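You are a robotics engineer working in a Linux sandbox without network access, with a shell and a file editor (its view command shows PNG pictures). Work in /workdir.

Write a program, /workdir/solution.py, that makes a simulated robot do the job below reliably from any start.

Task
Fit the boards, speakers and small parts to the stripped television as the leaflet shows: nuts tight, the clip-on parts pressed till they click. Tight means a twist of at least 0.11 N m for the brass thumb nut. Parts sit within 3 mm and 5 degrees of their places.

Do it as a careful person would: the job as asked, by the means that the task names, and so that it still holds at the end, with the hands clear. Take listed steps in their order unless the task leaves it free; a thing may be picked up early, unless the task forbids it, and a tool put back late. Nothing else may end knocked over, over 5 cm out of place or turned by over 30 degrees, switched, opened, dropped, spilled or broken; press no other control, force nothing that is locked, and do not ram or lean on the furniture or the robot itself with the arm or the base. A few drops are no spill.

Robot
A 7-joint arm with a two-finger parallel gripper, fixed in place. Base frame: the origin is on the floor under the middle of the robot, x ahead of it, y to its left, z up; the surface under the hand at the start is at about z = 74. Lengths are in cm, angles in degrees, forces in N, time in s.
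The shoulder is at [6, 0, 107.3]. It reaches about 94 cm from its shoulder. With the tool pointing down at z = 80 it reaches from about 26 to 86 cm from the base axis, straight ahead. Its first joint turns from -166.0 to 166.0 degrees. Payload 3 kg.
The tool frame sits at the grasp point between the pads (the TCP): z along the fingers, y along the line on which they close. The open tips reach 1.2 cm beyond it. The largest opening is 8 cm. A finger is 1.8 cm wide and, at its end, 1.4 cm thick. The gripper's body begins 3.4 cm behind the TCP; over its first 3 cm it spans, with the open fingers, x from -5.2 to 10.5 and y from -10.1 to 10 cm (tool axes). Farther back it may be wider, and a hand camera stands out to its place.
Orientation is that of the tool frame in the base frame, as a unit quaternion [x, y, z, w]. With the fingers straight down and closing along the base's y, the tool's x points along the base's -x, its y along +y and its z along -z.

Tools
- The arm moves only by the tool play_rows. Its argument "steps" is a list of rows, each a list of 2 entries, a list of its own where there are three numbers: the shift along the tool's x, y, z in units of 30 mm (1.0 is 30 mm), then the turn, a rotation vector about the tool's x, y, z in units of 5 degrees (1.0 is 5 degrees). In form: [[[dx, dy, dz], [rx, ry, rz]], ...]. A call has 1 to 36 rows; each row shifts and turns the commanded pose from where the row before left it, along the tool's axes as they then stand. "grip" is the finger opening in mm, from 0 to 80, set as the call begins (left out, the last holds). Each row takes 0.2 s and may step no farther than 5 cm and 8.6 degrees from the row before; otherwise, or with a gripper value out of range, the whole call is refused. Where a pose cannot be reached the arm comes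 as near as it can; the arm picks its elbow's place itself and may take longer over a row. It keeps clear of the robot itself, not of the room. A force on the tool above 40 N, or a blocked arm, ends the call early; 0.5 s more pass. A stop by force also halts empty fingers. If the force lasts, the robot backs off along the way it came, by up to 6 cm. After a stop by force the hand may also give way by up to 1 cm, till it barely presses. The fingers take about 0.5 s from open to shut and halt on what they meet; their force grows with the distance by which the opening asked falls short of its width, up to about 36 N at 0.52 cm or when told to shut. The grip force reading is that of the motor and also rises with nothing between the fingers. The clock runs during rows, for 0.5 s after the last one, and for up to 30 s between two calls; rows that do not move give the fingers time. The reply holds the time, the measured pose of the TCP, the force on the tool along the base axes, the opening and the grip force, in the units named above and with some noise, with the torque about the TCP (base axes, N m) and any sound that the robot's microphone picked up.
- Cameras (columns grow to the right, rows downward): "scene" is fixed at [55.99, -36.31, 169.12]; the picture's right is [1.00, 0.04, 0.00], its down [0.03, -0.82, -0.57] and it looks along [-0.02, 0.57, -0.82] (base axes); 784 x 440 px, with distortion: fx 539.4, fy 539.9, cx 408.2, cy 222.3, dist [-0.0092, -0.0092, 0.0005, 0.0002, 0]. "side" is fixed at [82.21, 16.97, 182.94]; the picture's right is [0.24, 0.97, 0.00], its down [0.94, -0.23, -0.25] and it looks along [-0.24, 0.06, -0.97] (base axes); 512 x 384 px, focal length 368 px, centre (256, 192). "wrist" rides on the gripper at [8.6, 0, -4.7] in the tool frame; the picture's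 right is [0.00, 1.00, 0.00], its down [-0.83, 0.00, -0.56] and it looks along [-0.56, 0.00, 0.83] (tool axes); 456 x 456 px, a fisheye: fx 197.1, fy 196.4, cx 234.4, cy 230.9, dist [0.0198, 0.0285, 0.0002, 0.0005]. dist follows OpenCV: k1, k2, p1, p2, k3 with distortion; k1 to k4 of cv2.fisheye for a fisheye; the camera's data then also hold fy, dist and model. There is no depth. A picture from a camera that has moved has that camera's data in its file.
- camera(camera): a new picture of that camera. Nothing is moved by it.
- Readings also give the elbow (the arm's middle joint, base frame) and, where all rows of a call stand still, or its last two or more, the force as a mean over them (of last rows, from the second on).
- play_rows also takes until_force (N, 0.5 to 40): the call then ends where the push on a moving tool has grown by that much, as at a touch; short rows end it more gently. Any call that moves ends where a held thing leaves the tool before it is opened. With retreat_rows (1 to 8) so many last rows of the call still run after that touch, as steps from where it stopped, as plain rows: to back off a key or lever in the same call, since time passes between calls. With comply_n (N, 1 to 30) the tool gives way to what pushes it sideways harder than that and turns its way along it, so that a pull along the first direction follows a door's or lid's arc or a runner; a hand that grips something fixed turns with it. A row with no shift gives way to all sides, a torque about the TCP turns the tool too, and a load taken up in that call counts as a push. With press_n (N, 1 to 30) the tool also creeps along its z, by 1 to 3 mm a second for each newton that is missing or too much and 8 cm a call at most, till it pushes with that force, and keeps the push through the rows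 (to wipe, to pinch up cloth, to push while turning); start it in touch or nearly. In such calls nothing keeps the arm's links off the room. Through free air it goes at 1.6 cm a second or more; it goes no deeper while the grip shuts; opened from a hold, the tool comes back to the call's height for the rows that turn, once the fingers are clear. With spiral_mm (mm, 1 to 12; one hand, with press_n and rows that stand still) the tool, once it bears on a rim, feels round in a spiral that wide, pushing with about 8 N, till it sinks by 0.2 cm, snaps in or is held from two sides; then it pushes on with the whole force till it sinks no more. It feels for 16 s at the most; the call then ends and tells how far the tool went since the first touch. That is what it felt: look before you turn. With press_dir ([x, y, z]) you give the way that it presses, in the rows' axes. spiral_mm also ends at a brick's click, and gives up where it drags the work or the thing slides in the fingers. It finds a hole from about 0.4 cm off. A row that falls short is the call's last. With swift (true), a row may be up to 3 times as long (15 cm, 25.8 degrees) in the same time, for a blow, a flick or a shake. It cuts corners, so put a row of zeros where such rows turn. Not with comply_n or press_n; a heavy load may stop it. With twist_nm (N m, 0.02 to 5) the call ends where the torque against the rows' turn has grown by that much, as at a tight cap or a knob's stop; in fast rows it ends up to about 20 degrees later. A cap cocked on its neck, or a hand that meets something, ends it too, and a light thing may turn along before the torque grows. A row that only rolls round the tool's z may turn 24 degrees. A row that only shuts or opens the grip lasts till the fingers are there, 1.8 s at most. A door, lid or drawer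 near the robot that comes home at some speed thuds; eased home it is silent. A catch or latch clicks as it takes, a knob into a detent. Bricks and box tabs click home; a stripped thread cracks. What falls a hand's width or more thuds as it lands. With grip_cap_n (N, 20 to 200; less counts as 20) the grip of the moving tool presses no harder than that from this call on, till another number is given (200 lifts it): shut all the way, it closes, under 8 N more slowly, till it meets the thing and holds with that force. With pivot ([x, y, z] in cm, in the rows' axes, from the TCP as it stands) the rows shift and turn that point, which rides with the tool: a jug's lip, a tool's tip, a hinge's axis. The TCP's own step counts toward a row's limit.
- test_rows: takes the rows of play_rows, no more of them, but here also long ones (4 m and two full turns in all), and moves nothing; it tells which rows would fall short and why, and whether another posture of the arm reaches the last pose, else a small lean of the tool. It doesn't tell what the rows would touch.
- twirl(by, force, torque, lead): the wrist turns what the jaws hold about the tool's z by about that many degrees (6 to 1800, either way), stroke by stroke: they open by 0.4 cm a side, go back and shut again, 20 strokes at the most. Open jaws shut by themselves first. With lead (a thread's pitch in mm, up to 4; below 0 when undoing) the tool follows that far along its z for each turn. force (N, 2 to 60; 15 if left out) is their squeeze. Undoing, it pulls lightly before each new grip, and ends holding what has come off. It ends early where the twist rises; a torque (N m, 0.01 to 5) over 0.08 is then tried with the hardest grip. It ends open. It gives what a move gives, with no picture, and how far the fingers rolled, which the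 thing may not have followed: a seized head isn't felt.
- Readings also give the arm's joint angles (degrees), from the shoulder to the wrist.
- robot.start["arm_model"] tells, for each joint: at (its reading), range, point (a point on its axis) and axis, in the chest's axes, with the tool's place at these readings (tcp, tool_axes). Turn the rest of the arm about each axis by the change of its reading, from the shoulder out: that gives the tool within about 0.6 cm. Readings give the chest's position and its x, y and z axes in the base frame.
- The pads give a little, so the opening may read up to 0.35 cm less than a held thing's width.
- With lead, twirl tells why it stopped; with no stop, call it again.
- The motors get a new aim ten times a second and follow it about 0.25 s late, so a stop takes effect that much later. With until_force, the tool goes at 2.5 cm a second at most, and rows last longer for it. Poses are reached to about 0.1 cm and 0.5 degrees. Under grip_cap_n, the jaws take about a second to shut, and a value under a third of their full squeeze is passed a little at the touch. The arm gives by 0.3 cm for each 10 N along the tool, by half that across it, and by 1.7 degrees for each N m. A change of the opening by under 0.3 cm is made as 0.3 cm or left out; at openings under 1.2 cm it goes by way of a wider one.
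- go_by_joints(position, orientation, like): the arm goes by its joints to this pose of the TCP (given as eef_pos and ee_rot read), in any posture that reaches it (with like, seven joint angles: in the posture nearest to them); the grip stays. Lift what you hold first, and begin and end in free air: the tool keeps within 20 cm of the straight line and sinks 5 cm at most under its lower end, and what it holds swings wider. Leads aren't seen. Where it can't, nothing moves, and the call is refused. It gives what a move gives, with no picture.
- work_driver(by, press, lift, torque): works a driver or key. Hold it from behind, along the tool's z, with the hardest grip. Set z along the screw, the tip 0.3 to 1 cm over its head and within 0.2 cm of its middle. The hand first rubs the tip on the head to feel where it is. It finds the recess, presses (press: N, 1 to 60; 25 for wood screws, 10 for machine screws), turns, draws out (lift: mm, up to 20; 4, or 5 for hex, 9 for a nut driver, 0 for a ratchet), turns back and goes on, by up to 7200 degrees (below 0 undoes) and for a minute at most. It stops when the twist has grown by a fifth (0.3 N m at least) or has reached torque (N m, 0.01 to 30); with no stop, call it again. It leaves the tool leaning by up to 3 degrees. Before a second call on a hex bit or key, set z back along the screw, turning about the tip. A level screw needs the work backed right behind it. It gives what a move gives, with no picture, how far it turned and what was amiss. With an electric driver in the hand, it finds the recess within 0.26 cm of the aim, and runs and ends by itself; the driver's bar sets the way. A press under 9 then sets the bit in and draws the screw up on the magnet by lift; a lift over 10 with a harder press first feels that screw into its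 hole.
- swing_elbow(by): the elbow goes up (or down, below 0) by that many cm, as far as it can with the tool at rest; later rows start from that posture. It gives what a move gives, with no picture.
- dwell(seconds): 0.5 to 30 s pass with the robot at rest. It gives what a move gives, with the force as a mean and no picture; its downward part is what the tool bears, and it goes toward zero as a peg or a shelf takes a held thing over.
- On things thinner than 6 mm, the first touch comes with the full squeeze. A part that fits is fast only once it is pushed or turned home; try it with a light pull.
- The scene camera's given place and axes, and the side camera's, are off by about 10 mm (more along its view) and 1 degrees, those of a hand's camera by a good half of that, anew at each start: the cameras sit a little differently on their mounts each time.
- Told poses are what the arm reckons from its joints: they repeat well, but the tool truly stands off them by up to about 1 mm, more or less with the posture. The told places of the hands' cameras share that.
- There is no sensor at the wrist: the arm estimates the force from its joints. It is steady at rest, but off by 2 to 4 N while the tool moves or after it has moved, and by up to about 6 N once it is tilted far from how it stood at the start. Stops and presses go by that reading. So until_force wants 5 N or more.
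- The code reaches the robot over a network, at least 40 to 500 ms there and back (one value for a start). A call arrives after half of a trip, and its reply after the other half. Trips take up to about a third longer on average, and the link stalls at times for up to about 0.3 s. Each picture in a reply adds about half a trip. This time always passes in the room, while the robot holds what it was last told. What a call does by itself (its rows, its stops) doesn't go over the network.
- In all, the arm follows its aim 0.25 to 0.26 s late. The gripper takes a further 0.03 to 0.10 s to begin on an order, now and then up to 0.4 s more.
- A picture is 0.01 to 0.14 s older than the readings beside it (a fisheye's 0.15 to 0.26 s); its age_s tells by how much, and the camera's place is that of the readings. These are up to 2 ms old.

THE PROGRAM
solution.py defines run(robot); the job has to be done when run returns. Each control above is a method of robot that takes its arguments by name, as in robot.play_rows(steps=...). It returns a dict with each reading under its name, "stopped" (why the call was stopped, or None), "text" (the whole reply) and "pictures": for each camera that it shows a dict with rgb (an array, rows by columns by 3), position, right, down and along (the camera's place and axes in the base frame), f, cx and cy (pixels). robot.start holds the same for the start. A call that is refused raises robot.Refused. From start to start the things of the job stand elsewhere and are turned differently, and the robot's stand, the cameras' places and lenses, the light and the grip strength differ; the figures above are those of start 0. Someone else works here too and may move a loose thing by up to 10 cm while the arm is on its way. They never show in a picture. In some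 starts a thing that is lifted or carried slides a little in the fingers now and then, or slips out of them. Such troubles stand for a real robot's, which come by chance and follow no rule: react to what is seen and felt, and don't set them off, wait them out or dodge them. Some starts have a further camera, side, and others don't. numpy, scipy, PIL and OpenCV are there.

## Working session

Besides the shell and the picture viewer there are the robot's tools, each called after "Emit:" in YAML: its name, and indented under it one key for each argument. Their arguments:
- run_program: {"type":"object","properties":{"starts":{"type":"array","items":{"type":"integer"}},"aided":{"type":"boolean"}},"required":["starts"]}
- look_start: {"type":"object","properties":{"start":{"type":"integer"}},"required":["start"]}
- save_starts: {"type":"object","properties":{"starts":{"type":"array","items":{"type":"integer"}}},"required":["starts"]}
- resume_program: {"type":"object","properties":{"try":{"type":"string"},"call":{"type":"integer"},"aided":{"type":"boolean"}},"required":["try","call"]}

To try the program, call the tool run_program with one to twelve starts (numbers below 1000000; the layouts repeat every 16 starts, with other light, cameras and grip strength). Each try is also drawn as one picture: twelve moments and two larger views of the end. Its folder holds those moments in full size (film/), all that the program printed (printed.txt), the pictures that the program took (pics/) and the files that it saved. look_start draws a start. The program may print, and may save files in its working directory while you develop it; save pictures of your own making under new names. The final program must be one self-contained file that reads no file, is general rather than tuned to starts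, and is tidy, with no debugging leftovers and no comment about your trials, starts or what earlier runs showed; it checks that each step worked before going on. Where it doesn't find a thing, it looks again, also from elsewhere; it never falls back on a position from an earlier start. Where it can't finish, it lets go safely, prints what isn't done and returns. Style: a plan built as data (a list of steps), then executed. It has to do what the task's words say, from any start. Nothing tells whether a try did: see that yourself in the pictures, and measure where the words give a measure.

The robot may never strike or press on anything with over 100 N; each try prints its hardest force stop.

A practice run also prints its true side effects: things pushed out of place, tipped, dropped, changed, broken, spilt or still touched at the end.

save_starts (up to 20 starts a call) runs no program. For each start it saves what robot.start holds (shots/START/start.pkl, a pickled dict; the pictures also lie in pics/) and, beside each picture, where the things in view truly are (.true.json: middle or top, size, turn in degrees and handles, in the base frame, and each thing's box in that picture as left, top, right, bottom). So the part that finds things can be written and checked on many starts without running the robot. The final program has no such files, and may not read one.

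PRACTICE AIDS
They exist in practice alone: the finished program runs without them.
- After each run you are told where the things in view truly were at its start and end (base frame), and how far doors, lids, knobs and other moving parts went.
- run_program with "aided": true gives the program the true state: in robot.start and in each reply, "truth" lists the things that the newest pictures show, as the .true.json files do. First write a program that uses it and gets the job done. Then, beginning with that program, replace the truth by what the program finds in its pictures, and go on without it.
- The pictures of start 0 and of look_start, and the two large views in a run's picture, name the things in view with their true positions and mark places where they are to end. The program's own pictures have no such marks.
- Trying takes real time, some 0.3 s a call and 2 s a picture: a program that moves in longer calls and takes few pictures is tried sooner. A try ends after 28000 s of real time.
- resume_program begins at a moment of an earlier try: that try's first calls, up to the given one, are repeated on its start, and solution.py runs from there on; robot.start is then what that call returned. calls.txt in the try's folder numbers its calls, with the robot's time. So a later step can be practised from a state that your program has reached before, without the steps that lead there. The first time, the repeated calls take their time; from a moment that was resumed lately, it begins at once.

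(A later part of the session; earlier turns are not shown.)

```bash
cd /workdir; cat dev/m9_fit.py
```

```text
# ---------------------------------------------------------------- fitting parts

PUSHES = (12, 18, 24, 30)   # the forces with which a clip is tried in turn
TIPPED = 2.6                # degrees from which a part has tipped on a rim
GIVE = 0.03                 # by which the arm yields for each newton
PITCH, THREAD = 0.07, 0.4   # of a nut's thread, and how far the nut goes down it
TWISTS = (0.18, 0.18, 0.18, 0.18, 0.16, 0.14)   # N m, asked for in turn; the last ones are for a weak grip
NUT_GRIP = 2.05             # the TCP's height over a nut's foot at which the circling fingers pass over the board's parts


class Fitter(Handler):
    """Fits parts to the chassis."""

    def seat_of(self, step):
        return self.world.chassis @ pose(step.place)

    def hover(self, step, axes):
        """Bring the held part over its seat, turned by `axes` on it, and look.

        Gives the tool's pose with the part seated, and the height over that at which the part would meet a rim.
        """
        for _ in range(2):
            goal = self.seat_of(step) @ pose(axes=axes)
            rim = -min(self.world.relief(self.held).clearance(apply(goal, step.kind.skin)), 0)
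            view = self.look_from(raised(goal, rim + 1.3) @ inverse(self.in_hand))
            self.check_hold()
            self.see_held(view)
            if self.keep_up([view]):
                return self.seat_of(step) @ pose(axes=axes) @ inverse(self.in_hand), rim
        raise Trouble(f"the chassis does not show past the {step.kind.name}")

    def lower(self, goal, rim, doubt, search):
        """Lower the held part and feel round while it stands higher than `doubt`.

        Gives its height over its seat, which is infinite if it has come down beside that.
        """
        arm = self.arm
        self.creep(raised(goal, rim + 0.3))
        log("over", (arm.tool[:3, 3] - goal[:3, 3]).round(2), round(rim, 2))  #dev
        self.move(raised(goal, -0.6), step=0.12, until_force=TOUCH)
        log("down", (arm.tool[:3, 3] - goal[:3, 3]).round(2), said(arm))  #dev
        before, height = math.inf, arm.tool[2, 3] - goal[2, 3]
        while doubt < height < before - 0.2 and not arm.clicked and gap(arm.tool, goal)[1] < TIPPED:
            arm.press(LIGHT if self.held.kind is SOCKET_PLATE and height > rim - 0.5 else 9, spiral_mm=search)
            self.feel()
            log("spiral", (arm.tool[:3, 3] - goal[:3, 3]).round(2), said(arm))  #dev
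            before, height = height, arm.tool[2, 3] - goal[2, 3]
        strayed = np.linalg.norm(((arm.tool - goal) @ self.in_hand)[:2, 3])
        return height if strayed < 0.55 else math.inf

    def dip(self):
        """The way toward which the held part has tipped on a rim, if it has: the opening lies that way."""
        self.see_held(self.arm.look())
        up = self.held.T[:3, 2]
        return unit(up * (1, 1, 0)) * (angle(up, Z) > TIPPED)

    def ease(self):
        """Take the push off the tool."""
        self.move(raised(self.arm.tool, GIVE * max(self.arm.force[2] - 3, 0)))

    def push_home(self, step):
        """Press ever harder till a clip clicks; a part without one is just pressed down."""
        arm = self.arm
        for force in PUSHES if step.hold == CLIP else PUSHES[:1]:
            if not arm.clicked:
                arm.press(force)
                log("press", force, arm.tool[:3, 3].round(2), said(arm))  #dev
        if step.hold == CLIP and not arm.clicked:
            arm.go(raised(arm.tool, -6 * GIVE), step=0.06, rest=3)
            log("press on", arm.tool[:3, 3].round(2), said(arm))  #dev
        self.ease()

    def start_thread(self, goal):
        """Turn a nut that sits on its stud by most of a turn; whether it then holds against a light pull."""
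        arm = self.arm
        arm.roll(90, pace=12, press_n=TOUCH, pivot=self.in_hand[:3, 3].tolist())
        log("turned", (apply(arm.tool, self.in_hand[:3, 3]) - apply(goal, self.in_hand[:3, 3])).round(2), said(arm))  #dev
        self.ease()
        turned = arm.tool
        self.move(raised(turned, 0.9), step=0.1, until_force=TOUCH + 1)
        holds = arm.tool[2, 3] - turned[2, 3] < 0.65
        log("pulled", round(arm.tool[2, 3] - turned[2, 3], 2), said(arm))  #dev
        if holds:
            self.move(turned)
        return holds

    def seat(self, step, way):
        """Put the held part in its place, and press or screw it on; whether it clicked or came tight."""
        arm = self.arm
        axes = self.world.chassis[:3, :3].T @ way.goal[:3, :3]
        if step.hold == SCREW:
            axes = turn(Z, 335 - arm.split(way.goal @ way.grip.G)[6]) @ axes
        aside = np.zeros(3)
        for search, doubt in ((3, 0.23), (4, 0.1), (6, 0.1), (3, 0.1)):
            arm.sounds.clear()
            goal, rim = self.hover(step, axes)
            goal = shifted(goal, aside)
            if step.hold == SCREW:
                if self.lower(goal, rim, doubt + 0.24, search) < THREAD + 0.3 and self.start_thread(goal):
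                    self.let_go()
                    return self.tighten(step, THREAD - 0.05)
            elif self.lower(goal, rim, doubt, search) < max(0.33, rim / 3) or arm.clicked:
                self.push_home(step)
                self.let_go()
                return arm.clicked
            aside += 0.15 * self.dip()
            self.move(raised(arm.tool, rim + 1.3 + goal[2, 3] - arm.tool[2, 3]), step=0.4)
        raise Trouble(f"the {step.kind.name} does not go into its place")

    def thumb(self, step, part):
        """Press a part that sits in its place home with the shut fingers."""
        arm, solid = self.arm, part.kind.solid
        top = apply(part.T, Z * solid.top(np.zeros(3))) + TIP * Z
        goal = min((pose(top, downward(heading(part.T[:3, 0]) + yaw)) for yaw in (0, 90, 180, 270)), key=arm.linkage.strain)
        self.travel(raised(goal, 1.5), rest=2, grip=0)
        self.creep(raised(goal, 0.4))
        self.move(raised(goal, -1), step=0.12, until_force=TOUCH)
        self.push_home(step)
        self.move(raised(arm.tool, STANDOFF), step=0.8)

    def tighten(self, step, height):
        """Twirl a nut that stands at some height on its stud till it is tight, then try it with the hardest grip.

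        Gives whether the twist rose to that of a tight nut.
        """
        arm, tight = self.arm, False
        for twist_asked in TWISTS:
            place = self.seat_of(step)[:3, 3] + (height + NUT_GRIP) * Z
            goal = pose(place, downward(heading(place - arm.shoulder) + 280))
            self.travel(raised(goal, 1.5), rest=2, grip=26)
            self.creep(goal)
            stroke = dict(by=180, force=60) if tight else dict(by=1080, force=15 if height else 60)
            reply = arm.read(arm.robot.twirl(lead=10 * PITCH, torque=twist_asked, **stroke))
            log("twirl", (arm.tool[:3, 3] - goal[:3, 3]).round(2), round(height, 2), reply["joint angles"][6], said(arm))  #dev
            height = max(height - PITCH * abs(reply.get("fingers rolled", 0)) / 360, 0)
            self.world.follow_chassis([arm.look()])
            self.move(raised(arm.tool, STANDOFF), step=0.8)
            arm.roll(-100, pace=20)
            rose = "torque" in (reply["stopped"] or "")
            if reply["stopped"] and (tight or not rose):
                break
            tight = tight or rose
        return tight

    def measure(self, step, part):
        """Look at a seat from two sides; gives how the part stands off it, or None if it is not in there."""
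        kind, left = part.kind, inverse(self.seat_of(step)) @ part.T
        twin = min(kind.twins(np.eye(4)), key=lambda T: gap(T, left)[1])
        part.T, part.fitted = self.seat_of(step) @ twin, True
        views = self.look_at(part, 2)
        self.keep_up(views)
        seat, spread = self.seat_of(step), np.array([0.15] * 3 + [3] * 3)
        guesses = [twin, raised(twin, 0.35), left] + [pose(axes=turn(Z, 180))] * (kind.folds == 1)
        seen = max((fit(views, kind.solid, seat @ T, self.world.scene(part), spread, (5, 3, 2)) for T in guesses),
                   key=lambda f: f.share)
        off = inverse(seat) @ seen.T @ inverse(twin)
        log("check", f"{seen.share:.2f}/{seen.trace:.2f}", six(off), err(part.kind, seen.T), self.arm.sounds)  #dev
        there = np.linalg.norm(off[:2, 3]) < 0.25 and off[2, 3] < THREAD + 0.1 and kind.apart(seen.T, seat)[1] < 8
        if max(seen.share, 0.65 * seen.trace) > SEEN and there:
            return off
        part.T = seen.T if seen.share > SEEN else seat @ left
        return None

    def secure(self, step, part, fast):
        """See that a part that was left in its place is there and fast, and finish it if it is not fast yet."""
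        for tries_left in (2, 1, 0):
            off = self.measure(step, part)
            if off is None:
                break
            down = off[2, 3] < 0.17 and angle(off[:3, 2], Z) < (2 if part.kind.folds else 5)
            if {CLIP: fast, SCREW: fast and down, REST_ON: down}[step.hold]:
                return
            if tries_left and step.hold == SCREW:
                fast = self.tighten(step, max(off[2, 3], 0))
            elif tries_left:
                self.thumb(step, part)
                fast = self.arm.clicked
        part.fitted = False
        raise Trouble(f"the {part.kind.name} does not sit fast in its place")

    def advance(self, step, doubt):
        """Do the next thing that a step needs: fit a part, or get one ready for that. Whether the step is done."""
        seat = self.seat_of(step)

        def effort(part):
            return math.inf if part.T is None else 3 * turns_left(part.T) + np.linalg.norm(part.centre - seat[:3, 3]) / 50

        for part in sorted((p for p in self.world.parts if p.kind is step.kind and not p.fitted), key=effort):
            self.locate(part, doubt)
            if part.failures and self.make_room(part, 3):
                return False
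            way = Planner(self.world, self.arm.linkage, part).to_seat(seat, 5 if step.hold == SCREW else 25)
            if way:
                fast = self.seat(step, way) if self.pick(part, way) else step.hold == CLIP
                self.secure(step, part, fast)
                return True
            if self.bring_on(part, seat[:3, 3]) or self.make_room(part, 6) or self.push(part):
                return False
        raise Trouble(f"there is no way to take the {step.kind.name}")

    def carry_out(self, step):
        """Work at a step till it is done, beginning afresh after a mishap."""
        troubles = []
        for _ in range(16):
            try:
                if self.advance(step, 0.15 * max(len(troubles) - 1, 0)):
                    return
            except Exception as trouble:
                log("trouble", trouble if isinstance(trouble, Trouble) else traceback.format_exc(), self.arm.opening)  #dev
                troubles.append(str(trouble))
                self.regain()
                if len(troubles) == 8:
                    break
        raise Trouble(troubles[-1] if troubles else f"the {step.kind.name} could not be turned upright")

    def prepare(self, kinds):
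        """Learn where the chassis and the parts are, looking a second time if the first does not tell."""
        try:
            views = self.get_bearings()
        except Trouble:
            self.arm.mount = np.zeros(9)
            self.arm.go(raised(self.arm.tool, max(self.home[2, 3] - self.arm.tool[2, 3], 0)), self.home, rest=REST, grip=80)
            views = self.get_bearings()
        self.take_stock(kinds, views + self.survey())

    def withdraw(self):
        """Put down what the hand holds, and take the hand up and away from the work."""
        if self.held:
            self.regain()
        if self.world:
            self.look_over(self.world.frame, 0, -14, 26)


# ---------------------------------------------------------------- the plan

REST_ON, CLIP, SCREW = "rests", "clicks", "is screwed tight"
Step = collections.namedtuple("Step", "kind place hold")   # the place is in the chassis's frame
PLAN = [
    *(Step(SPACER, (x, y, 0), REST_ON) for x, y in STUDS),
    Step(MAIN_BOARD, (10, 1.4, 1.2), REST_ON),
    *(Step(NUT, (x, y, 1.36), SCREW) for x, y in STUDS),
    Step(SOCKET_PLATE, (18.6, 1.4, 0), CLIP),
    Step(HEAT_SINK, (9.2, 2.2, 1.47), CLIP),
    Step(INLET, (-17, -5.5, 0), CLIP),
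    Step(SUPPLY_BOARD, (-12.8, 2.2, 0.92), CLIP),
    Step(TIMING_BOARD, (-2, 5.2, 0.4), REST_ON),
    Step(SHIELD, (-2, 5.2, 0), CLIP),
    Step(SPEAKER, (-12, -10.4, 0), CLIP),
    Step(SPEAKER, (12, -10.4, 0), CLIP),
    Step(SADDLE, (-7, -5.8, 0), CLIP),
    Step(SADDLE, (-0.5, -4, 0), CLIP),
    Step(KEY_BLOCK, (0, -10.6, 0), CLIP),
]


def run(robot):
    robot = Recorder(robot)  #dev
    fitter, left = Fitter(robot), list(PLAN)
    robot.S = fitter  #dev
    try:
        fitter.prepare([step.kind for step in PLAN])
        while left:
            robot.tag = len(PLAN) - len(left); robot.save(); log("==", robot.tag, left[0].kind.name, round(time.time() - robot.t0))  #dev
            fitter.carry_out(left[0])
            left.pop(0)
        print("All parts are fitted.")
    except Exception as trouble:
        log("FAIL", trouble if isinstance(trouble, Trouble) else traceback.format_exc())  #dev
        print(f"Stopped: {trouble}. Not fitted: {', '.join(step.kind.name for step in left)}.")
    try:
        fitter.withdraw()
    except Exception as trouble:
        print(f"The hand could not be taken clear: {trouble}.")
    robot.save()  #dev
```

```bash
cd /workdir; cat dev/m0_core.py dev/m1_arm.py dev/m1b_stuff.py
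```

```text
"""Refit the stripped television as its leaflet shows.

Everything is found with the wrist camera by fitting simple solid models to its pictures.
Lengths are in cm and poses are 4 x 4 matrices in the robot's base frame unless said otherwise.
"""
import collections
import contextlib
import functools
import itertools
import math
import re

import cv2
import numpy as np
from scipy.ndimage import distance_transform_edt
from scipy.spatial.transform import Rotation

X, Y, Z = np.eye(3)


class Trouble(Exception):
    """A step did not come off; the message says how."""


# ---------------------------------------------------------------- geometry

def unit(v):
    v = np.asarray(v, float)
    return v / (np.linalg.norm(v, axis=-1, keepdims=True) + 1e-12)


def turn(axis, degrees):
    return Rotation.from_rotvec(np.asarray(axis, float) * math.radians(degrees)).as_matrix()


def pose(place=(0, 0, 0), axes=None):
    T = np.eye(4)
    T[:3, 3] = place
    if axes is not None:
        T[:3, :3] = axes
    return T


def inverse(T):
    return pose(-T[:3, :3].T @ T[:3, 3], T[:3, :3].T)


def apply(T, points):
    return np.asarray(points, float) @ T[:3, :3].T + T[:3, 3]


def shifted(T, by):
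    return pose(T[:3, 3] + by, T[:3, :3])


def raised(T, by):
    return shifted(T, Z * by)


def twist(six):
    """The pose for a shift and a rotation vector."""
    return pose(six[:3], Rotation.from_rotvec(six[3:6]).as_matrix())


def gap(A, B):
    """Distance and angle (degrees) between two poses."""
    cosine = (np.trace(A[:3, :3].T @ B[:3, :3]) - 1) / 2
    return np.linalg.norm(A[:3, 3] - B[:3, 3]), math.degrees(math.acos(np.clip(cosine, -1, 1)))


def angle(a, b):
    return math.degrees(math.acos(np.clip(unit(a) @ unit(b), -1, 1)))


def swing(a, b):
    """The smallest rotation that takes direction a to direction b, as a rotation vector."""
    return unit(np.cross(a, b)) * math.radians(angle(a, b))


def heading(v):
    return math.degrees(math.atan2(v[1], v[0]))


def downward(yaw):
    """Axes of the tool pointing down with its x (the camera's side) along a heading."""
    return turn(Z, yaw) @ np.diag([1.0, -1.0, -1.0])


# ---------------------------------------------------------------- pictures

class View:
    """A picture of the wrist camera. `told` is its told pose, `tool` the TCP's pose then."""

    def __init__(self, picture, tool, opening, mount):
        self.rgb = np.asarray(picture["rgb"])
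        u, _, vt = np.linalg.svd(np.array([picture[k] for k in ("right", "down", "along")]).T)
        self.told = pose(apply(tool, CAMERA), u @ vt)
        self.tool, self.opening = tool, opening
        self.focal = np.array([picture["f"], picture.get("fy", picture["f"])])
        self.centre = np.array([picture["cx"], picture["cy"]])
        self.bend = [float(k) for k in picture["dist"][:4]]
        self.correct(mount)

    def correct(self, mount):
        """Apply the calibration: shift and turn of the camera, scale and shift of its picture."""
        self.T = self.told @ twist(mount)
        self.eye = self.T[:3, 3]
        self.f = self.focal * (1 + mount[6])
        self.c = self.centre + mount[7:9]
        self.bundle = None

    def stretch(self, theta):
        t2, k = theta * theta, self.bend
        return 1 + t2 * (k[0] + t2 * (k[1] + t2 * (k[2] + t2 * k[3])))

    def pixel(self, q):
        """Column and row of points that are given in the camera's frame."""
        r = np.hypot(q[..., 0], q[..., 1]) + 1e-9
        theta = np.minimum(np.arctan2(r, q[..., 2]), 1.5)
        scale = theta * self.stretch(theta) / r
        return [q[..., k] * scale * float(self.f[k]) + float(self.c[k]) for k in (0, 1)]

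    def project(self, points):
        return np.stack(self.pixel((points - self.eye) @ self.T[:3, :3]), -1)

    def shows(self, pixels):
        """Whether pixels lie well within the picture and above the hand."""
        return (np.linalg.norm(pixels - self.c, axis=-1) < 215) & (pixels[..., 1] < 295)

    def rays(self, pixels):
        m = (np.asarray(pixels, float) - self.c) / self.f
        bent = np.hypot(m[..., 0], m[..., 1]) + 1e-9
        theta = bent
        for _ in range(10):
            theta = bent / self.stretch(theta)
        q = np.concatenate([m * (np.sin(theta) / bent)[..., None], np.cos(theta)[..., None]], -1)
        return q @ self.T[:3, :3].T


class Overview:
    """A picture of a fixed camera, good for rough places only."""

    def __init__(self, picture):
        self.picture, self.rgb = picture, np.asarray(picture["rgb"])

    def project(self, points):
        told = self.picture
        q = (points - told["position"]) @ np.array([told[k] for k in ("right", "down", "along")]).T
        return q[..., :2] / np.maximum(q[..., 2:], 1) * told["f"] + (told["cx"], told["cy"])

    def shows(self, pixels):
        return ((pixels > 0) & (pixels + 1 < self.rgb.shape[1::-1])).all(-1)


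def sample(image, pixels):
    """Bilinear lookup of an image at an array of pixel positions."""
    flat = np.asarray(pixels, np.float32).reshape(-1, 2)
    count, width = len(flat), 512
    padded = np.zeros((count // width + 1, width, 2), np.float32)
    padded.reshape(-1, 2)[:count] = flat
    out = cv2.remap(image, padded, None, cv2.INTER_LINEAR)
    return out.reshape(-1, *image.shape[2:])[:count].reshape(*pixels.shape[:-1], *image.shape[2:])


def plane_grid(T, x0, x1, y0, y1, step):
    """Points of a regular grid on the xy plane of T; rows run along y."""
    xs, ys = np.meshgrid(np.arange(x0, x1, step), np.arange(y0, y1, step))
    return apply(T, np.stack([xs, ys, np.zeros_like(xs)], -1))


# ---------------------------------------------------------------- the arm

STILL = [[0, 0, 0], [0, 0, 0]]
CAMERA = np.array([8.6, 0, -4.7])   # in the tool's frame


class Linkage:
    """The arm's joints, to tell beforehand which poses it takes with its elbow up."""

    def __init__(self, start):
        model, chest = start["arm_model"], np.array(start["chest position"])
        self.readings, self.limits = np.radians(model["at"]), np.radians(model["range"])
        self.points, self.axes = np.array(model["point"]) + chest, unit(model["axis"])
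        self.tool = pose(model["tcp"] + chest, np.array(model["tool_axes"]).T)
        self.shoulder = self.points[1]

    def forward(self, joints):
        """The tool's pose, and a point on each joint's axis and its direction."""
        spins = Rotation.from_rotvec(self.axes * (joints - self.readings)[:, None]).as_matrix()
        T, points, axes = np.eye(4), np.empty((7, 3)), np.empty((7, 3))
        for k, (point, spin) in enumerate(zip(self.points, spins)):
            points[k], axes[k] = apply(T, point), T[:3, :3] @ self.axes[k]
            T = T @ pose(point - spin @ point, spin)
        return T @ self.tool, points, axes

    def solve(self, T):
        """Joint angles in degrees for a pose, or None."""
        outward = heading(T[:3, 3] - 15 * T[:3, 2] - self.shoulder)
        roll = (heading(T[:3, 0] * 2 + np.cross(T[:3, 1], -Z)) - outward - 45) % 360 + 45
        joints = np.radians([outward, 45, 0, 90, 0, 45, 180 - roll])
        for _ in range(25):
            now, points, axes = self.forward(joints)
            spin = cv2.Rodrigues(T[:3, :3] @ now[:3, :3].T)[0].ravel()
            miss = np.concatenate([(T[:3, 3] - now[:3, 3]) / 30, spin, [-joints[2]]])
            if abs(miss).max() < 0.002:
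                return np.degrees(joints)
            J = np.vstack([np.cross(axes, now[:3, 3] - points).T / 30, axes.T, np.eye(7)[2]])
            change = np.linalg.solve(J.T @ J + 1e-4 * np.eye(7), J.T @ miss)
            joints = np.clip(joints + change / max(1, 2 * abs(change).max()), *self.limits.T)
        return None

    def strain(self, T):
        """0 for an easy pose, more toward the ends of the joints' ranges, infinite out of reach."""
        joints = self.solve(T) if np.linalg.norm(T[:3, 3] - 21 * T[:3, 2] - self.shoulder) < 83 else None
        if joints is None:
            return math.inf
        spare = np.minimum(joints - np.degrees(self.limits[:, 0]), np.degrees(self.limits[:, 1]) - joints)
        near_end = max(np.max(1 - spare / (20, 8, 20, 12, 20, 25, 30)), (50 - joints[3]) / 15, 0)
        bent_wrist = abs(math.sin(math.radians(joints[4]))) * max(1 - abs(joints[5]) / 50, 0)
        return math.inf if spare[6] < 8 or abs(joints[4]) > 95 else near_end + 2 * bent_wrist


class Arm:
    """Moves the tool through poses and keeps the latest readings."""

    def __init__(self, robot):
        self.robot = robot
        self.linkage = Linkage(robot.start)
        self.shoulder = self.linkage.shoulder
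        self.mount = np.zeros(9)
        self.sounds = []
        self.read(robot.start)

    def read(self, reply):
        self.reply = reply
        self.tool = pose(reply["eef_pos"], Rotation.from_quat(reply["ee_rot"]).as_matrix())
        self.opening = reply["gripper_width"]
        self.force = np.array(reply["contact_force"])
        self.sounds += re.findall("[a-z]+", str(reply.get("heard", "")))
        return reply

    @property
    def clicked(self):
        """Whether a clip has been heard to go home, and not to come out again, since the sounds were cleared."""
        return [sound for sound in self.sounds if sound in ("snap", "pop")][-1:] == ["snap"]

    def split(self, T):
        """A pose as place, lean from straight down, and roll counted from straight outward."""
        lean = swing(-Z, T[:3, 2])
        x = Rotation.from_rotvec(-lean).apply(T[:3, 0])
        roll = (heading(x) - heading(T[:3, 3] - self.shoulder) - 45) % 360 + 45
        return np.concatenate([T[:3, 3], lean, [roll]])

    def join(self, s):
        yaw = s[6] + heading(s[:3] - self.shoulder)
        return pose(s[:3], Rotation.from_rotvec(s[3:6]).as_matrix() @ downward(yaw))

    def between(self, A, B, step, degrees, eased=False):
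        """Poses along the straight way from A to B, rolling the way that joint 7 allows."""
        a, b = self.split(A), self.split(B)
        if gap(A, B)[1] < 25:
            b[6] = a[6] + (b[6] - a[6] + 180) % 360 - 180
        ends = [self.join(a + (b - a) * t) for t in np.linspace(0, 1, 5)]
        swept = 4 * max(gap(P, Q)[1] for P, Q in zip(ends, ends[1:]))
        count = max(gap(A, B)[0] / step, swept / degrees) * (1.5 if eased else 1)
        shares = np.linspace(0, 1, max(1, math.ceil(count)) + 1)[1:]
        if eased:
            shares = shares * shares * (3 - 2 * shares)
        states = a + (b - a) * shares[:, None]
        out = np.vstack([a, b, states])[:, :2] - self.shoulder[:2]
        radii = np.linalg.norm(out, axis=1)
        states[:, :2] += (unit(out) * np.maximum(min(*radii[:2], 36) - radii, 0)[:, None])[2:]
        return [self.join(state) for state in states]

    def rows(self, poses, step, degrees, eased=False, pause=0, start=None):
        rows, last = [], self.tool if start is None else start
        for goal in poses:
            rows += [STILL] * (pause if rows else 0)
            for T in self.between(last, goal, step, degrees, eased):
                D = inverse(last) @ T
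                spin = Rotation.from_matrix(D[:3, :3]).as_rotvec(degrees=True)
                rows.append([(D[:3, 3] / 3).tolist(), (spin / 5).tolist()])
                last = T
        return rows

    def play(self, rows, **options):
        """Play any number of rows; False if they were stopped."""
        for at in range(0, len(rows), 36):
            if self.read(self.robot.play_rows(steps=rows[at:at + 36], **options))["stopped"]:
                return False
        return True

    def go(self, *poses, step=4.5, degrees=8.0, eased=False, rest=0, **options):
        """Move through poses; False if the move was stopped or fell short."""
        done = self.play(self.rows(poses, step, degrees, eased, pause=1) + [STILL] * rest, **options)
        distance, off = gap(self.tool, poses[-1])
        return done and distance < 0.8 and off < 3

    def grip(self, opening):
        return self.play([STILL] * 4, grip=round(10 * float(opening), 1))

    def press(self, force, **options):
        """Push straight down."""
        return self.play([STILL] * 10, press_n=force, press_dir=(-self.tool[2, :3]).tolist(), **options)

    def roll(self, to, pace, **options):
        """Turn the tool about its z till joint 7 reads some angle; a greater one is clockwise from behind."""
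        degrees = to - self.reply["joint angles"][6]
        count = max(math.ceil(abs(degrees) / pace), 1)
        return self.play([[[0, 0, 0], [0, 0, degrees / 5 / count]]] * count, **options)

    def lift_elbow(self):
        """Bring the elbow back up if it has wandered aside."""
        joints = self.linkage.solve(self.tool)
        if joints is not None:
            sunk = self.linkage.forward(np.radians(joints))[1][3, 2] - self.reply["elbow"][2]
            if sunk > 5:
                self.read(self.robot.swing_elbow(by=sunk - 1))

    def go_by_joints(self, T):
        """Go to a pose in the arm's usual posture; whether there is one."""
        joints = self.linkage.solve(T)
        if joints is not None:
            with contextlib.suppress(self.robot.Refused):
                self.read(self.robot.go_by_joints(position=T[:3, 3].tolist(), like=joints.tolist(),
                                                  orientation=Rotation.from_matrix(T[:3, :3]).as_quat().tolist()))
                log("by joints", joints, self.reply["joint angles"], self.reply["stopped"])  #dev
                return True
        return False

    def look(self):
        picture = self.robot.camera(camera="wrist")["pictures"]["wrist"]
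        return View(picture, self.tool.copy(), self.opening, self.mount)


# ---------------------------------------------------------------- colours

# stuff: usual colour where it faces up, spread of its log brightness and of its hue, whether it mirrors
LOOKS = {
    "mat": ((75, 110, 98), 0.22, 0.035, False), "table": ((107, 133, 156), 0.25, 0.04, False),
    "steel": ((152, 159, 165), 0.27, 0.035, False), "metal": ((135, 137, 135), 0.3, 0.04, True),
    "black": ((13, 14, 15), 0.38, 0.06, False), "charcoal": ((49, 51, 51), 0.25, 0.04, False),
    "grey": ((78, 82, 84), 0.22, 0.04, False), "white": ((185, 187, 177), 0.25, 0.04, False),
    "brass": ((172, 143, 62), 0.38, 0.06, True), "yellow": ((160, 128, 38), 0.3, 0.06, False),
    "orange": ((155, 115, 38), 0.25, 0.06, False), "red": ((78, 46, 47), 0.27, 0.05, False),
    "green": ((74, 104, 74), 0.23, 0.05, False), "blue": ((44, 72, 116), 0.23, 0.06, False),
    "tan": ((147, 131, 85), 0.22, 0.045, False), "wood": ((125, 108, 72), 0.35, 0.06, False),
    "hole": ((35, 38, 35), 0.5, 0.12, False), "label": ((170, 177, 184), 0.4, 0.04, False),
    "paper": ((200, 198, 178), 0.35, 0.05, False), "unknown": ((90, 90, 90), 0.8, 0.3, False),
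}
STUFFS = list(LOOKS)
UNKNOWN = STUFFS.index("unknown")
COLOURS, BRIGHTNESS_SPREAD, HUE_SPREAD, MIRRORS = (np.array(column) for column in zip(*LOOKS.values()))
PLAIN = ~MIRRORS & (BRIGHTNESS_SPREAD < 0.39)


def log_colour(rgb):
    return np.log(np.asarray(rgb, np.float32) + 10)


def shades(colours):
    """Log colours as brightness and as hue, which is a complex number."""
    r, g, b = np.moveaxis(colours, -1, 0)
    return (r + g + b) / 3, (r - b) * 0.707 + (2 * g - r - b) * 0.408j


def likeness(shade, usual, spread, tint):
    """Log likelihood of shades about a usual one, whose hue may be stronger or paler; a stray one gets 0."""
    strength = abs(usual[1]) + 1e-6
    off = (shade[1] - usual[1]) * (np.conj(usual[1]) + 1e-6) / strength
    along = tint + 0.2 * strength
    misfit = ((shade[0] - usual[0]) / spread) ** 2 + (off.real / along) ** 2 + (off.imag / tint) ** 2
    return np.maximum(-misfit / 2 - np.log(spread * tint * along), 0)


def looks_like(shade, stuff, flank):
    """The likeness to stuffs that face up or, darker, aside."""
    brightness, hue = (a[stuff] for a in shades(log_colour(COLOURS)))
    spread, tint = (a.astype(np.float32)[stuff] for a in (BRIGHTNESS_SPREAD, HUE_SPREAD))
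    flank = np.asarray(flank, np.float32)
    return likeness(shade, (brightness - 0.4 * flank, hue), spread + 0.08 * flank, tint + 0.025 * flank)
```

```bash
cd /workdir; cat dev/m2_solid.py dev/m2b_models.py dev/m2c_parts.py dev/m3_find.py
```

```text
# ---------------------------------------------------------------- solid models

def box(stuff, xs, ys, zs):
    return stuff, np.array([xs, ys, zs], float).T, -1


def block(stuff, x, y, length, width, zs):
    return box(stuff, (x - length / 2, x + length / 2), (y - width / 2, y + width / 2), zs)


def post(stuff, x, y, diameter, zs):
    return stuff, block(stuff, x, y, diameter, diameter, zs)[1], 2


def boss(stuff, x, z, diameter, ys):
    return stuff, np.array([(x - diameter / 2, x + diameter / 2), ys, (z - diameter / 2, z + diameter / 2)]).T, 1


class Solid:
    """A union of boxes and cylinders, each of one stuff."""

    def __init__(self, pieces):
        self.pieces = pieces
        self.stuff = np.array([STUFFS.index(p[0]) for p in pieces])
        ends = np.array([p[1] for p in pieces])
        self.mid, self.half = ends.mean(1), abs(ends[:, 1] - ends[:, 0]) / 2
        self.axis = np.array([p[2] for p in pieces])
        self.round = (self.axis[:, None] >= 0) & (self.axis[:, None] != np.arange(3))
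        self.low, self.high = (self.mid - self.half).min(0), (self.mid + self.half).max(0)
        self.centre, self.radius = (self.low + self.high) / 2, np.linalg.norm(self.high - self.low) / 2
        self.bulk = np.prod(self.high - self.low)

    def cast(self, eye, rays):
        """Depth, stuff and surface normal where each ray first meets the solid."""
        depth, stuff, normal = np.full(len(rays), np.inf), np.full(len(rays), -1), np.zeros(rays.shape)
        rays = np.where(abs(rays) < 1e-9, 1e-9, rays)
        offsets = self.mid - eye
        near = (offsets ** 2).sum(1)[:, None] - (offsets @ rays.T) ** 2 <= (self.half ** 2).sum(1)[:, None]
        for k in np.flatnonzero(near.any(1)):
            some = np.flatnonzero(near[k])
            start, way, curved = -offsets[k] / self.half[k], rays[some] / self.half[k], self.round[k]
            middle, spread = -start / way, 1 / abs(way)
            if curved.any():
                a, b = (way[:, curved] ** 2).sum(1), way[:, curved] @ start[curved]
                root = b * b - a * ((start[curved] ** 2).sum() - 1)
                middle[:, curved] = (-b / a)[:, None]
                spread[:, curved] = (np.sign(root) * np.sqrt(abs(root)) / a)[:, None]
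            enter = (middle - spread).max(1)
            hit = (enter < (middle + spread).min(1)) & (enter > 0) & (enter < depth[some])
            face = (middle - spread).argmax(1)[hit]
            spot = start + way[hit] * enter[hit, None]
            facing = np.where(curved[face][:, None], curved, np.eye(3)[face])
            depth[some[hit]], stuff[some[hit]], normal[some[hit]] = enter[hit], self.stuff[k], unit(spot * facing)
        return depth, stuff, normal

    def distance(self, points):
        """Signed distance of each point from the solid."""
        q = abs(points[:, None] - self.mid)
        radial = np.sqrt((q * q * self.round).sum(-1, keepdims=True))
        q = np.where(self.round, radial, q) - self.half
        outside = np.sqrt((np.maximum(q, 0) ** 2 / (1 + self.round)).sum(-1))
        return (outside + np.minimum(q.max(-1), 0)).min(1)

    def top(self, points):
        """Height of the solid's upper side over each point's x and y; -inf beside it."""
        over = (abs(points[..., None, :2] - self.mid[:, :2]) <= self.half[:, :2]).all(-1)
        return np.where(over, self.mid[:, 2] + self.half[:, 2], -np.inf).max(-1)

    def edges(self, eye, spacing):
        """Points along the edges and outlines that face the eye, their directions and pieces."""
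        found = []
        for k, (mid, half, axis) in enumerate(zip(self.mid, self.half, self.axis)):
            seen = (eye - mid) / half
            lines = []
            if axis < 0:
                for a in range(3):
                    b, c = (a + 1) % 3, (a + 2) % 3
                    for sb, sc in itertools.product((-1, 1), repeat=2):
                        if max(sb * seen[b], sc * seen[c]) > 1:
                            lines.append((a, sb * np.eye(3)[b] + sc * np.eye(3)[c]))
            else:
                b, c = np.eye(3)[(axis + 1) % 3], np.eye(3)[(axis + 2) % 3]
                t = np.linspace(0, 2 * np.pi, max(10, int(6.3 * (half @ b) / spacing)), endpoint=False)[:, None]
                ring = np.cos(t) * b + np.sin(t) * c
                for side in (-1, 1):
                    shown = (ring @ seen > 1) | (side * seen[axis] > 1)
                    found.append((k, ring[shown] + side * np.eye(3)[axis], (np.cos(t) * c - np.sin(t) * b)[shown]))
                far = math.hypot(seen @ b, seen @ c)
                for side in (-1, 1) if far > 1 else ():
                    at = math.atan2(seen @ c, seen @ b) + side * math.acos(1 / far)
                    lines.append((axis, math.cos(at) * b + math.sin(at) * c))
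            for a, base in lines:
                count = int(2 * half[a] / spacing + 0.3)
                steps = (np.arange(count)[:, None] * 2 + 1) / max(count, 1) - 1
                found.append((k, base + steps * np.eye(3)[a], np.tile(np.eye(3)[a], (count, 1))))
        piece = np.concatenate([np.full(len(f[1]), f[0]) for f in found])
        points = self.mid[piece] + self.half[piece] * np.concatenate([f[1] for f in found])
        return points, np.concatenate([f[2] for f in found]), piece


def cast_scene(scene, eye, rays):
    """Depth, stuff, normal and index of the thing met, for a list of (solid, pose)."""
    depth, normal = np.full(len(rays), np.inf), np.zeros(rays.shape)
    stuff, thing = np.full((2, len(rays)), -1)
    for index, (solid, T) in enumerate(scene):
        offset = apply(T, solid.centre) - eye
        some = np.flatnonzero(offset @ offset - (rays @ offset) ** 2 <= solid.radius ** 2)
        if len(some):
            d, s, n = solid.cast(apply(inverse(T), eye), rays[some] @ T[:3, :3])
            first = d < depth[some]
            some = some[first]
            depth[some], stuff[some], normal[some], thing[some] = d[first], s[first], n[first] @ T[:3, :3].T, index
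    return depth, stuff, normal, thing


class Bundle:
    """A fixed grid of rays from one eye that remembers where they met each posed solid."""

    def __init__(self, eye, rays):
        self.eye, self.shape, self.rays, self.known = eye, rays.shape[:2], rays.reshape(-1, 3), {}

    def cast(self, scene):
        """Depth, stuff and whether the surface faces aside, for each ray."""
        count = len(self.rays)
        depth, stuff, flank = np.full(count, np.inf), np.full(count, UNKNOWN), np.ones(count, bool)
        if len(self.known) > 3 * len(scene):
            self.known.clear()
        for solid, T in scene:
            key = solid.mid.tobytes(), T.tobytes()
                away, made_of, normal, _ = cast_scene([(solid, T)], self.eye, self.rays)
                met = np.flatnonzero(made_of >= 0)
                self.known[key] = met, away[met], made_of[met], normal[met, 2] < 0.5
            met, away, made_of, aside = self.known[key]
            first = away < depth[met]
            depth[met[first]], stuff[met[first]], flank[met[first]] = away[first], made_of[first], aside[first]
        return [a.reshape(self.shape) for a in (depth, stuff, flank)]


def hand_in_view(opening):
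    """What the hand hides from its camera, a little oversize, in the tool's frame."""
    pieces = [box("unknown", (-3, 3), (-10.5, 10.5), (-10, -3.3))]
    for side in (-1, 1):
        y = side * opening / 2
        pieces += [box("unknown", (-0.98, 0.98), (y - side * 0.03, y + side * 1.1), (-1.1, 0.95)),
                   box("unknown", (-1.15, 1.15), (y + side * 0.1, y + side * 2.7), (-3.4, -0.6))]
    return Solid(pieces)


# ---------------------------------------------------------------- fitting models to edges

def in_picture(view, pixels):
    return (np.linalg.norm(pixels - view.c, axis=-1) < 226) & (abs(pixels - 227.5) < 222).all(-1)


class Marks:
    """Where the edges of a posed solid are found in one view, within `reach` pixels of the model's."""

    def __init__(self, view, solid, T, others, reach, spacing=2.5):
        self.view = view
        eye = apply(inverse(T), view.eye)
        distance = max(solid.distance(eye[None])[0], 4) + 1
        points, ways, piece = solid.edges(eye, spacing * distance / view.f[0])
        world = apply(T, points)
        pixels = view.project(world)
        along = view.project(world + 0.01 * ways @ T[:3, :3].T) - pixels
        span = np.linalg.norm(world - view.eye, axis=1)
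        keep = in_picture(view, pixels) & (np.linalg.norm(along, axis=1) > 0.003 * view.f[0] / span)
        points, piece, pixels, along, span = (a[keep] for a in (points, piece, pixels, unit(along), span))
        across = along[:, ::-1] * (1, -1)
        scene = [(solid, T), (hand_in_view(view.opening), view.tool)] + others
        offsets = np.array([-2.6, -0.8, -0.03, 0.03, 0.8, 2.6])[:, None, None]
        met = cast_scene(scene, view.eye, view.rays(pixels + across * offsets).reshape(-1, 3))
        depth, stuff, normal, thing = (a.reshape(6, len(pixels), *a.shape[1:]) for a in met)
        stuff = np.where(stuff < 0, UNKNOWN, stuff)
        keep = (abs(depth[2:4] - span) < 0.012 * span).any(0) & (depth[2:4].min(0) > 0.988 * span) & (thing != 1).all(0)
        crease = ((normal[1] * normal[4]).sum(1) < 0.5) & (stuff == stuff[0]).all(0) & (thing == 0).all(0)
        keep &= (stuff[1] != stuff[4]) | (thing[1] != thing[4]) | crease
        self.points, self.piece, pixels, along, self.across = (a[keep] for a in (points, piece, pixels, along, across))
        self.search(pixels, along, stuff[1, keep], stuff[4, keep], reach)

    def search(self, pixels, along, before, after, reach):
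        steps = np.arange(-reach - 1, reach + 1.01, 0.5)
        spots = pixels[:, None] + self.across[:, None] * steps[:, None]
        image = self.view.rgb.astype(np.float32)
        colour = sum(sample(image, spots + along[:, None] * s) for s in (-1, 0, 1)) / 3
        slope = (colour[:, 2:] - colour[:, :-2]) / (colour.mean((1, 2), keepdims=True) * 0.6 + 30)
        expected = np.log(COLOURS[after] / COLOURS[before])
        known = (np.linalg.norm(expected, axis=1) > 0.5) & PLAIN[before] & PLAIN[after]
        signed = (slope * unit(COLOURS[after] - COLOURS[before])[:, None]).sum(-1)
        strength = np.where(known[:, None], np.maximum(signed, 0), np.linalg.norm(slope, axis=-1))
        left, middle, right = strength[:, :-2], strength[:, 1:-1], strength[:, 2:]
        offsets = steps[2:-2]
        merit = (middle >= left) * (middle > right) * np.sqrt(middle) * np.exp(-0.6 * (offsets / reach) ** 2)
        best = np.arange(len(pixels)), merit.argmax(1)
        peak = np.where(merit[best] > 0, middle[best], 0)
        fine = (left[best] - right[best]) / np.minimum(left[best] + right[best] - 2 * middle[best], -1e-6) / 4
        self.pixels, self.offset = pixels, offsets[best[1]] + np.clip(fine, -0.25, 0.25)
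        self.target = (pixels * self.across).sum(1) + self.offset
        self.weight = np.clip((peak - 0.04) / 0.2, 0, 1) * np.where(known, 1, 0.6)

    def errors(self, T):
        return (self.view.project(apply(T, self.points)) * self.across).sum(1) - self.target


def adjust(errors, weights, x, spread, tolerance):
    """Robust least squares for x, held toward zero by `spread`."""
    e = errors(x)
    J = np.stack([(errors(x + d) - e) / d.sum() for d in np.diag(spread * 1e-3)], 1) * spread
    start = x = x / spread
    for _ in range(8):
        now = e + J @ (x - start)
        w = 4 * weights / (1 + (now / tolerance) ** 2) ** 2
        H = J.T @ (J * w[:, None]) + np.eye(len(x))
        x = x - np.linalg.solve(H, J.T @ (w * now) + x)
    return x * spread


class Fit:
    """A pose fitted to edges: how many edge points were sought, and how many were found in their places.

    `share` counts each edge by its strength, `trace` counts faint ones in full.
    """

    def __init__(self, T, weights, errors):
        hits = np.exp(-(errors / 0.8) ** 2)
        self.T, self.found, self.sought = T, weights @ hits, len(weights) + 10
        self.share, self.trace = self.found / self.sought, np.minimum(4 * weights, 1) @ hits / self.sought


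def fit(views, solid, T, others, spread, reaches=(4, 2, 2), about=None):
    """Refine a pose by the edges in some views.

    `spread` says how far it may shift along and turn about (degrees) the axes of `about`, by default its middle.
    """
    spread = np.concatenate([spread[:3], np.radians(spread[3:])])
    about, x = T @ pose(solid.centre) if about is None else about, np.zeros(6)

    def posed(x):
        return about @ twist(x) @ inverse(about) @ T

    def errors(x):
        return np.concatenate([m.errors(posed(x)) for m in marks])

    for reach in reaches:
        marks = [Marks(view, solid, posed(x), others, reach) for view in views]
        weights = np.concatenate([m.weight for m in marks])
        x = adjust(errors, weights, x, spread, reach / 3.3)
    return Fit(posed(x), weights, errors(x))
# ---------------------------------------------------------------- the chassis and the bench

BOTH = (-1, 1)


def corners(x, y, dx, dy):
    return [(x + a * dx, y + b * dy) for b in (1, -1) for a in BOTH]


def pocket(stuff, x, y, length, width, height, walled=0.67, wall=0.25):
    """Four low walls with open corners round a place for a part of the given size."""
    length, width = length + 0.08, width + 0.08
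    return ([block(stuff, x, y + s * (width + wall) / 2, length * walled, wall, (0, height)) for s in BOTH]
            + [block(stuff, x + s * (length + wall) / 2, y, wall, width * walled, (0, height)) for s in BOTH])


STUDS = corners(10, 1.4, 6, 4)
CHASSIS = Solid(
    [block("steel", 0, -0.03, 41.2, 24.66, (-0.3, 0)), block("black", 0, -0.03, 41.4, 24.7, (-1.6, -0.3)),
     block("orange", 17.22, 10.33, 3.35, 1.73, (-0.1, 0.02)), block("label", 10.5, -6.4, 6.2, 2.7, (-0.1, 0.02)),
     box("green", (-12.63, 12.63), (9.74, 10.9), (-0.1, 0.03)), box("charcoal", (-13.3, 13.3), (10.9, 13.5), (-0.1, 0.05))]
    + pocket("black", 0, -10.6, 4.2, 1.6, 0.65) + pocket("black", -17, -5.5, 2.8, 1.8, 0.65)
    + pocket("metal", -7, -5.8, 2.2, 1.2, 0.4) + pocket("metal", -0.5, -4, 2.2, 1.2, 0.4)
    + pocket("metal", -2, 5.2, 7, 4.8, 0.5, walled=0.52)
    + [block("metal", -2 + s * 2.2, 5.2, 0.8, 2.4, (0, 0.4)) for s in BOTH]
    + [post("metal", -2 + s * 2.2, 5.2, 0.26, (0.4, 0.9)) for s in BOTH]
    + [post("metal", x, y, 0.36, (0, 1.9)) for x, y in STUDS]
    + [post("metal", 12 * a + 3.85 * b, -10.4, 0.36, (0, 1.65)) for a in BOTH for b in BOTH]
    + [post("white", x, y, d, zs) for x, y in corners(-12.8, 2.2, 4.8, 3.6)
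       for d, zs in ((0.9, (0, 0.92)), (0.3, (0.92, 1.65)))]
    + [block("black", 18.6, 1.4 + s * 5.68, 0.97, 0.28, (0, 1.73)) for s in BOTH]
    + [block("black", x, y, 0.23, 0.92, (0, 1.73)) for x, y in corners(18.6, 1.4, 0.37, 5.36)])
TABLE_TOP, MAT_TOP = -2.43, -1.63
BENCH = Solid(
    [box("table", (-85, 67), (-24.15, 50), (-5, TABLE_TOP)), box("wood", (-85, 67), (-24.6, -24.15), (-5, TABLE_TOP)),
     block("grey", 0, -21.2, 40, 1.2, (-2.5, TABLE_TOP + 0.01))]
    + [block(stuff, *outline, zs) for outline in ((0, -3.6, 90, 34), (58.4, 19, 17.2, 34.6))
       for stuff, zs in (("mat", (MAT_TOP - 0.05, MAT_TOP)), ("wood", (TABLE_TOP, MAT_TOP - 0.05)))]
    + [block("wood", x, 6.6, 0.8, 7.8, (MAT_TOP, MAT_TOP + 1)) for x in (-37.6, -32.4, 31.9, 37.1)]
    + [block("wood", x, -3.4, 0.6, 3, (MAT_TOP, MAT_TOP + 1)) for x in (-40.9, -39.1)]
    + [block("wood", x, -12.05, 0.5, 7, (MAT_TOP, MAT_TOP + 0.9)) for x in (41.05, 42.1)]
    + [box("unknown", (x - 1.5, x + 1.5), (y, 34), (MAT_TOP, -0.9)) for x, y in ((52.5, 8), (58.3, 6.7), (63.8, 4))])
TRAY = 50.5, 2.5   # beyond this corner lie the leads, which stay where they are
ON_RAILS = [(x, y, MAT_TOP + 1) for x in (-35, 34.5) for y in (4.6, 6.6)]   # where a large board can lie
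def spot_chassis(views):
    """Rough pose of the chassis, as a grey rectangle with green mat on three sides, and a score."""
    step, reach = 1.0, 120
    grid = plane_grid(pose(Z * 76.8), -reach, reach, -reach, reach, step)
    green, grey, seen = np.zeros((3, *grid.shape[:2]), np.float32)
    for view in views:
        pixels = view.project(grid)
        r, g, b = np.moveaxis(np.log(sample(view.rgb, pixels) + 6.0), -1, 0)
        usable, greenness = view.shows(pixels), g - (r + b) / 2
        mat = usable & (greenness > 0.13)
        warmth = r - b - (np.median((r - b)[mat]) if mat.any() else 0)
        green += mat
        grey += usable * (greenness < 0.1) * (warmth > 0.03) * (warmth < 0.4)
        seen += usable
    contrast = (green - grey) / np.maximum(seen, 1)
    best = (-1, None)
    for yaw in range(0, 360, 3):
        u, v, _ = np.moveaxis(plane_grid(pose(axes=turn(Z, -yaw)), -32, 33, -32, 33, step), -1, 0)
        inside = (abs(u) < 20.6) & (abs(v) < 12.2) & ~((abs(u) < 14) & (abs(v) < 6))
        around = (abs(u) < 26) & (v > -18) & (v < 11) & ((abs(u) > 21.2) | (v < -12.8))
        kernel = around / around.sum() - inside / inside.sum()
        score = cv2.filter2D(contrast, -1, kernel.astype(np.float32), borderType=cv2.BORDER_CONSTANT)
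        at = np.unravel_index(score.argmax(), score.shape)
        if score[at] > best[0]:
            best = (float(score[at]), pose(grid[at], turn(Z, yaw)))
    return best


def calibrate(views, frame):
    """The camera's true mount and the fit of the chassis, from views of the bare chassis; its height is known."""
    spread = np.array([0.6] * 3 + [0.012] * 3 + [0.004, 1.5, 1.5] + [2, 2, 1e-3, 1e-5, 1e-5, 0.05])
    x = np.zeros(len(spread))

    def posed(x):
        for view in views:
            view.correct(x[:9])
        return frame @ twist(x[9:])

    def errors(x):
        T = posed(x)
        return np.concatenate([m.errors(T) for m in marks])

    for reach in (20, 12, 8, 4, 2, 2):
        T = posed(x)
        marks = [Marks(view, CHASSIS, T, [], reach, spacing=3) for view in views]
        weights = np.concatenate([m.weight for m in marks])
        x = adjust(errors, weights, x, spread, reach / 3.3)
    return x[:9], Fit(posed(x), weights, errors(x))
```

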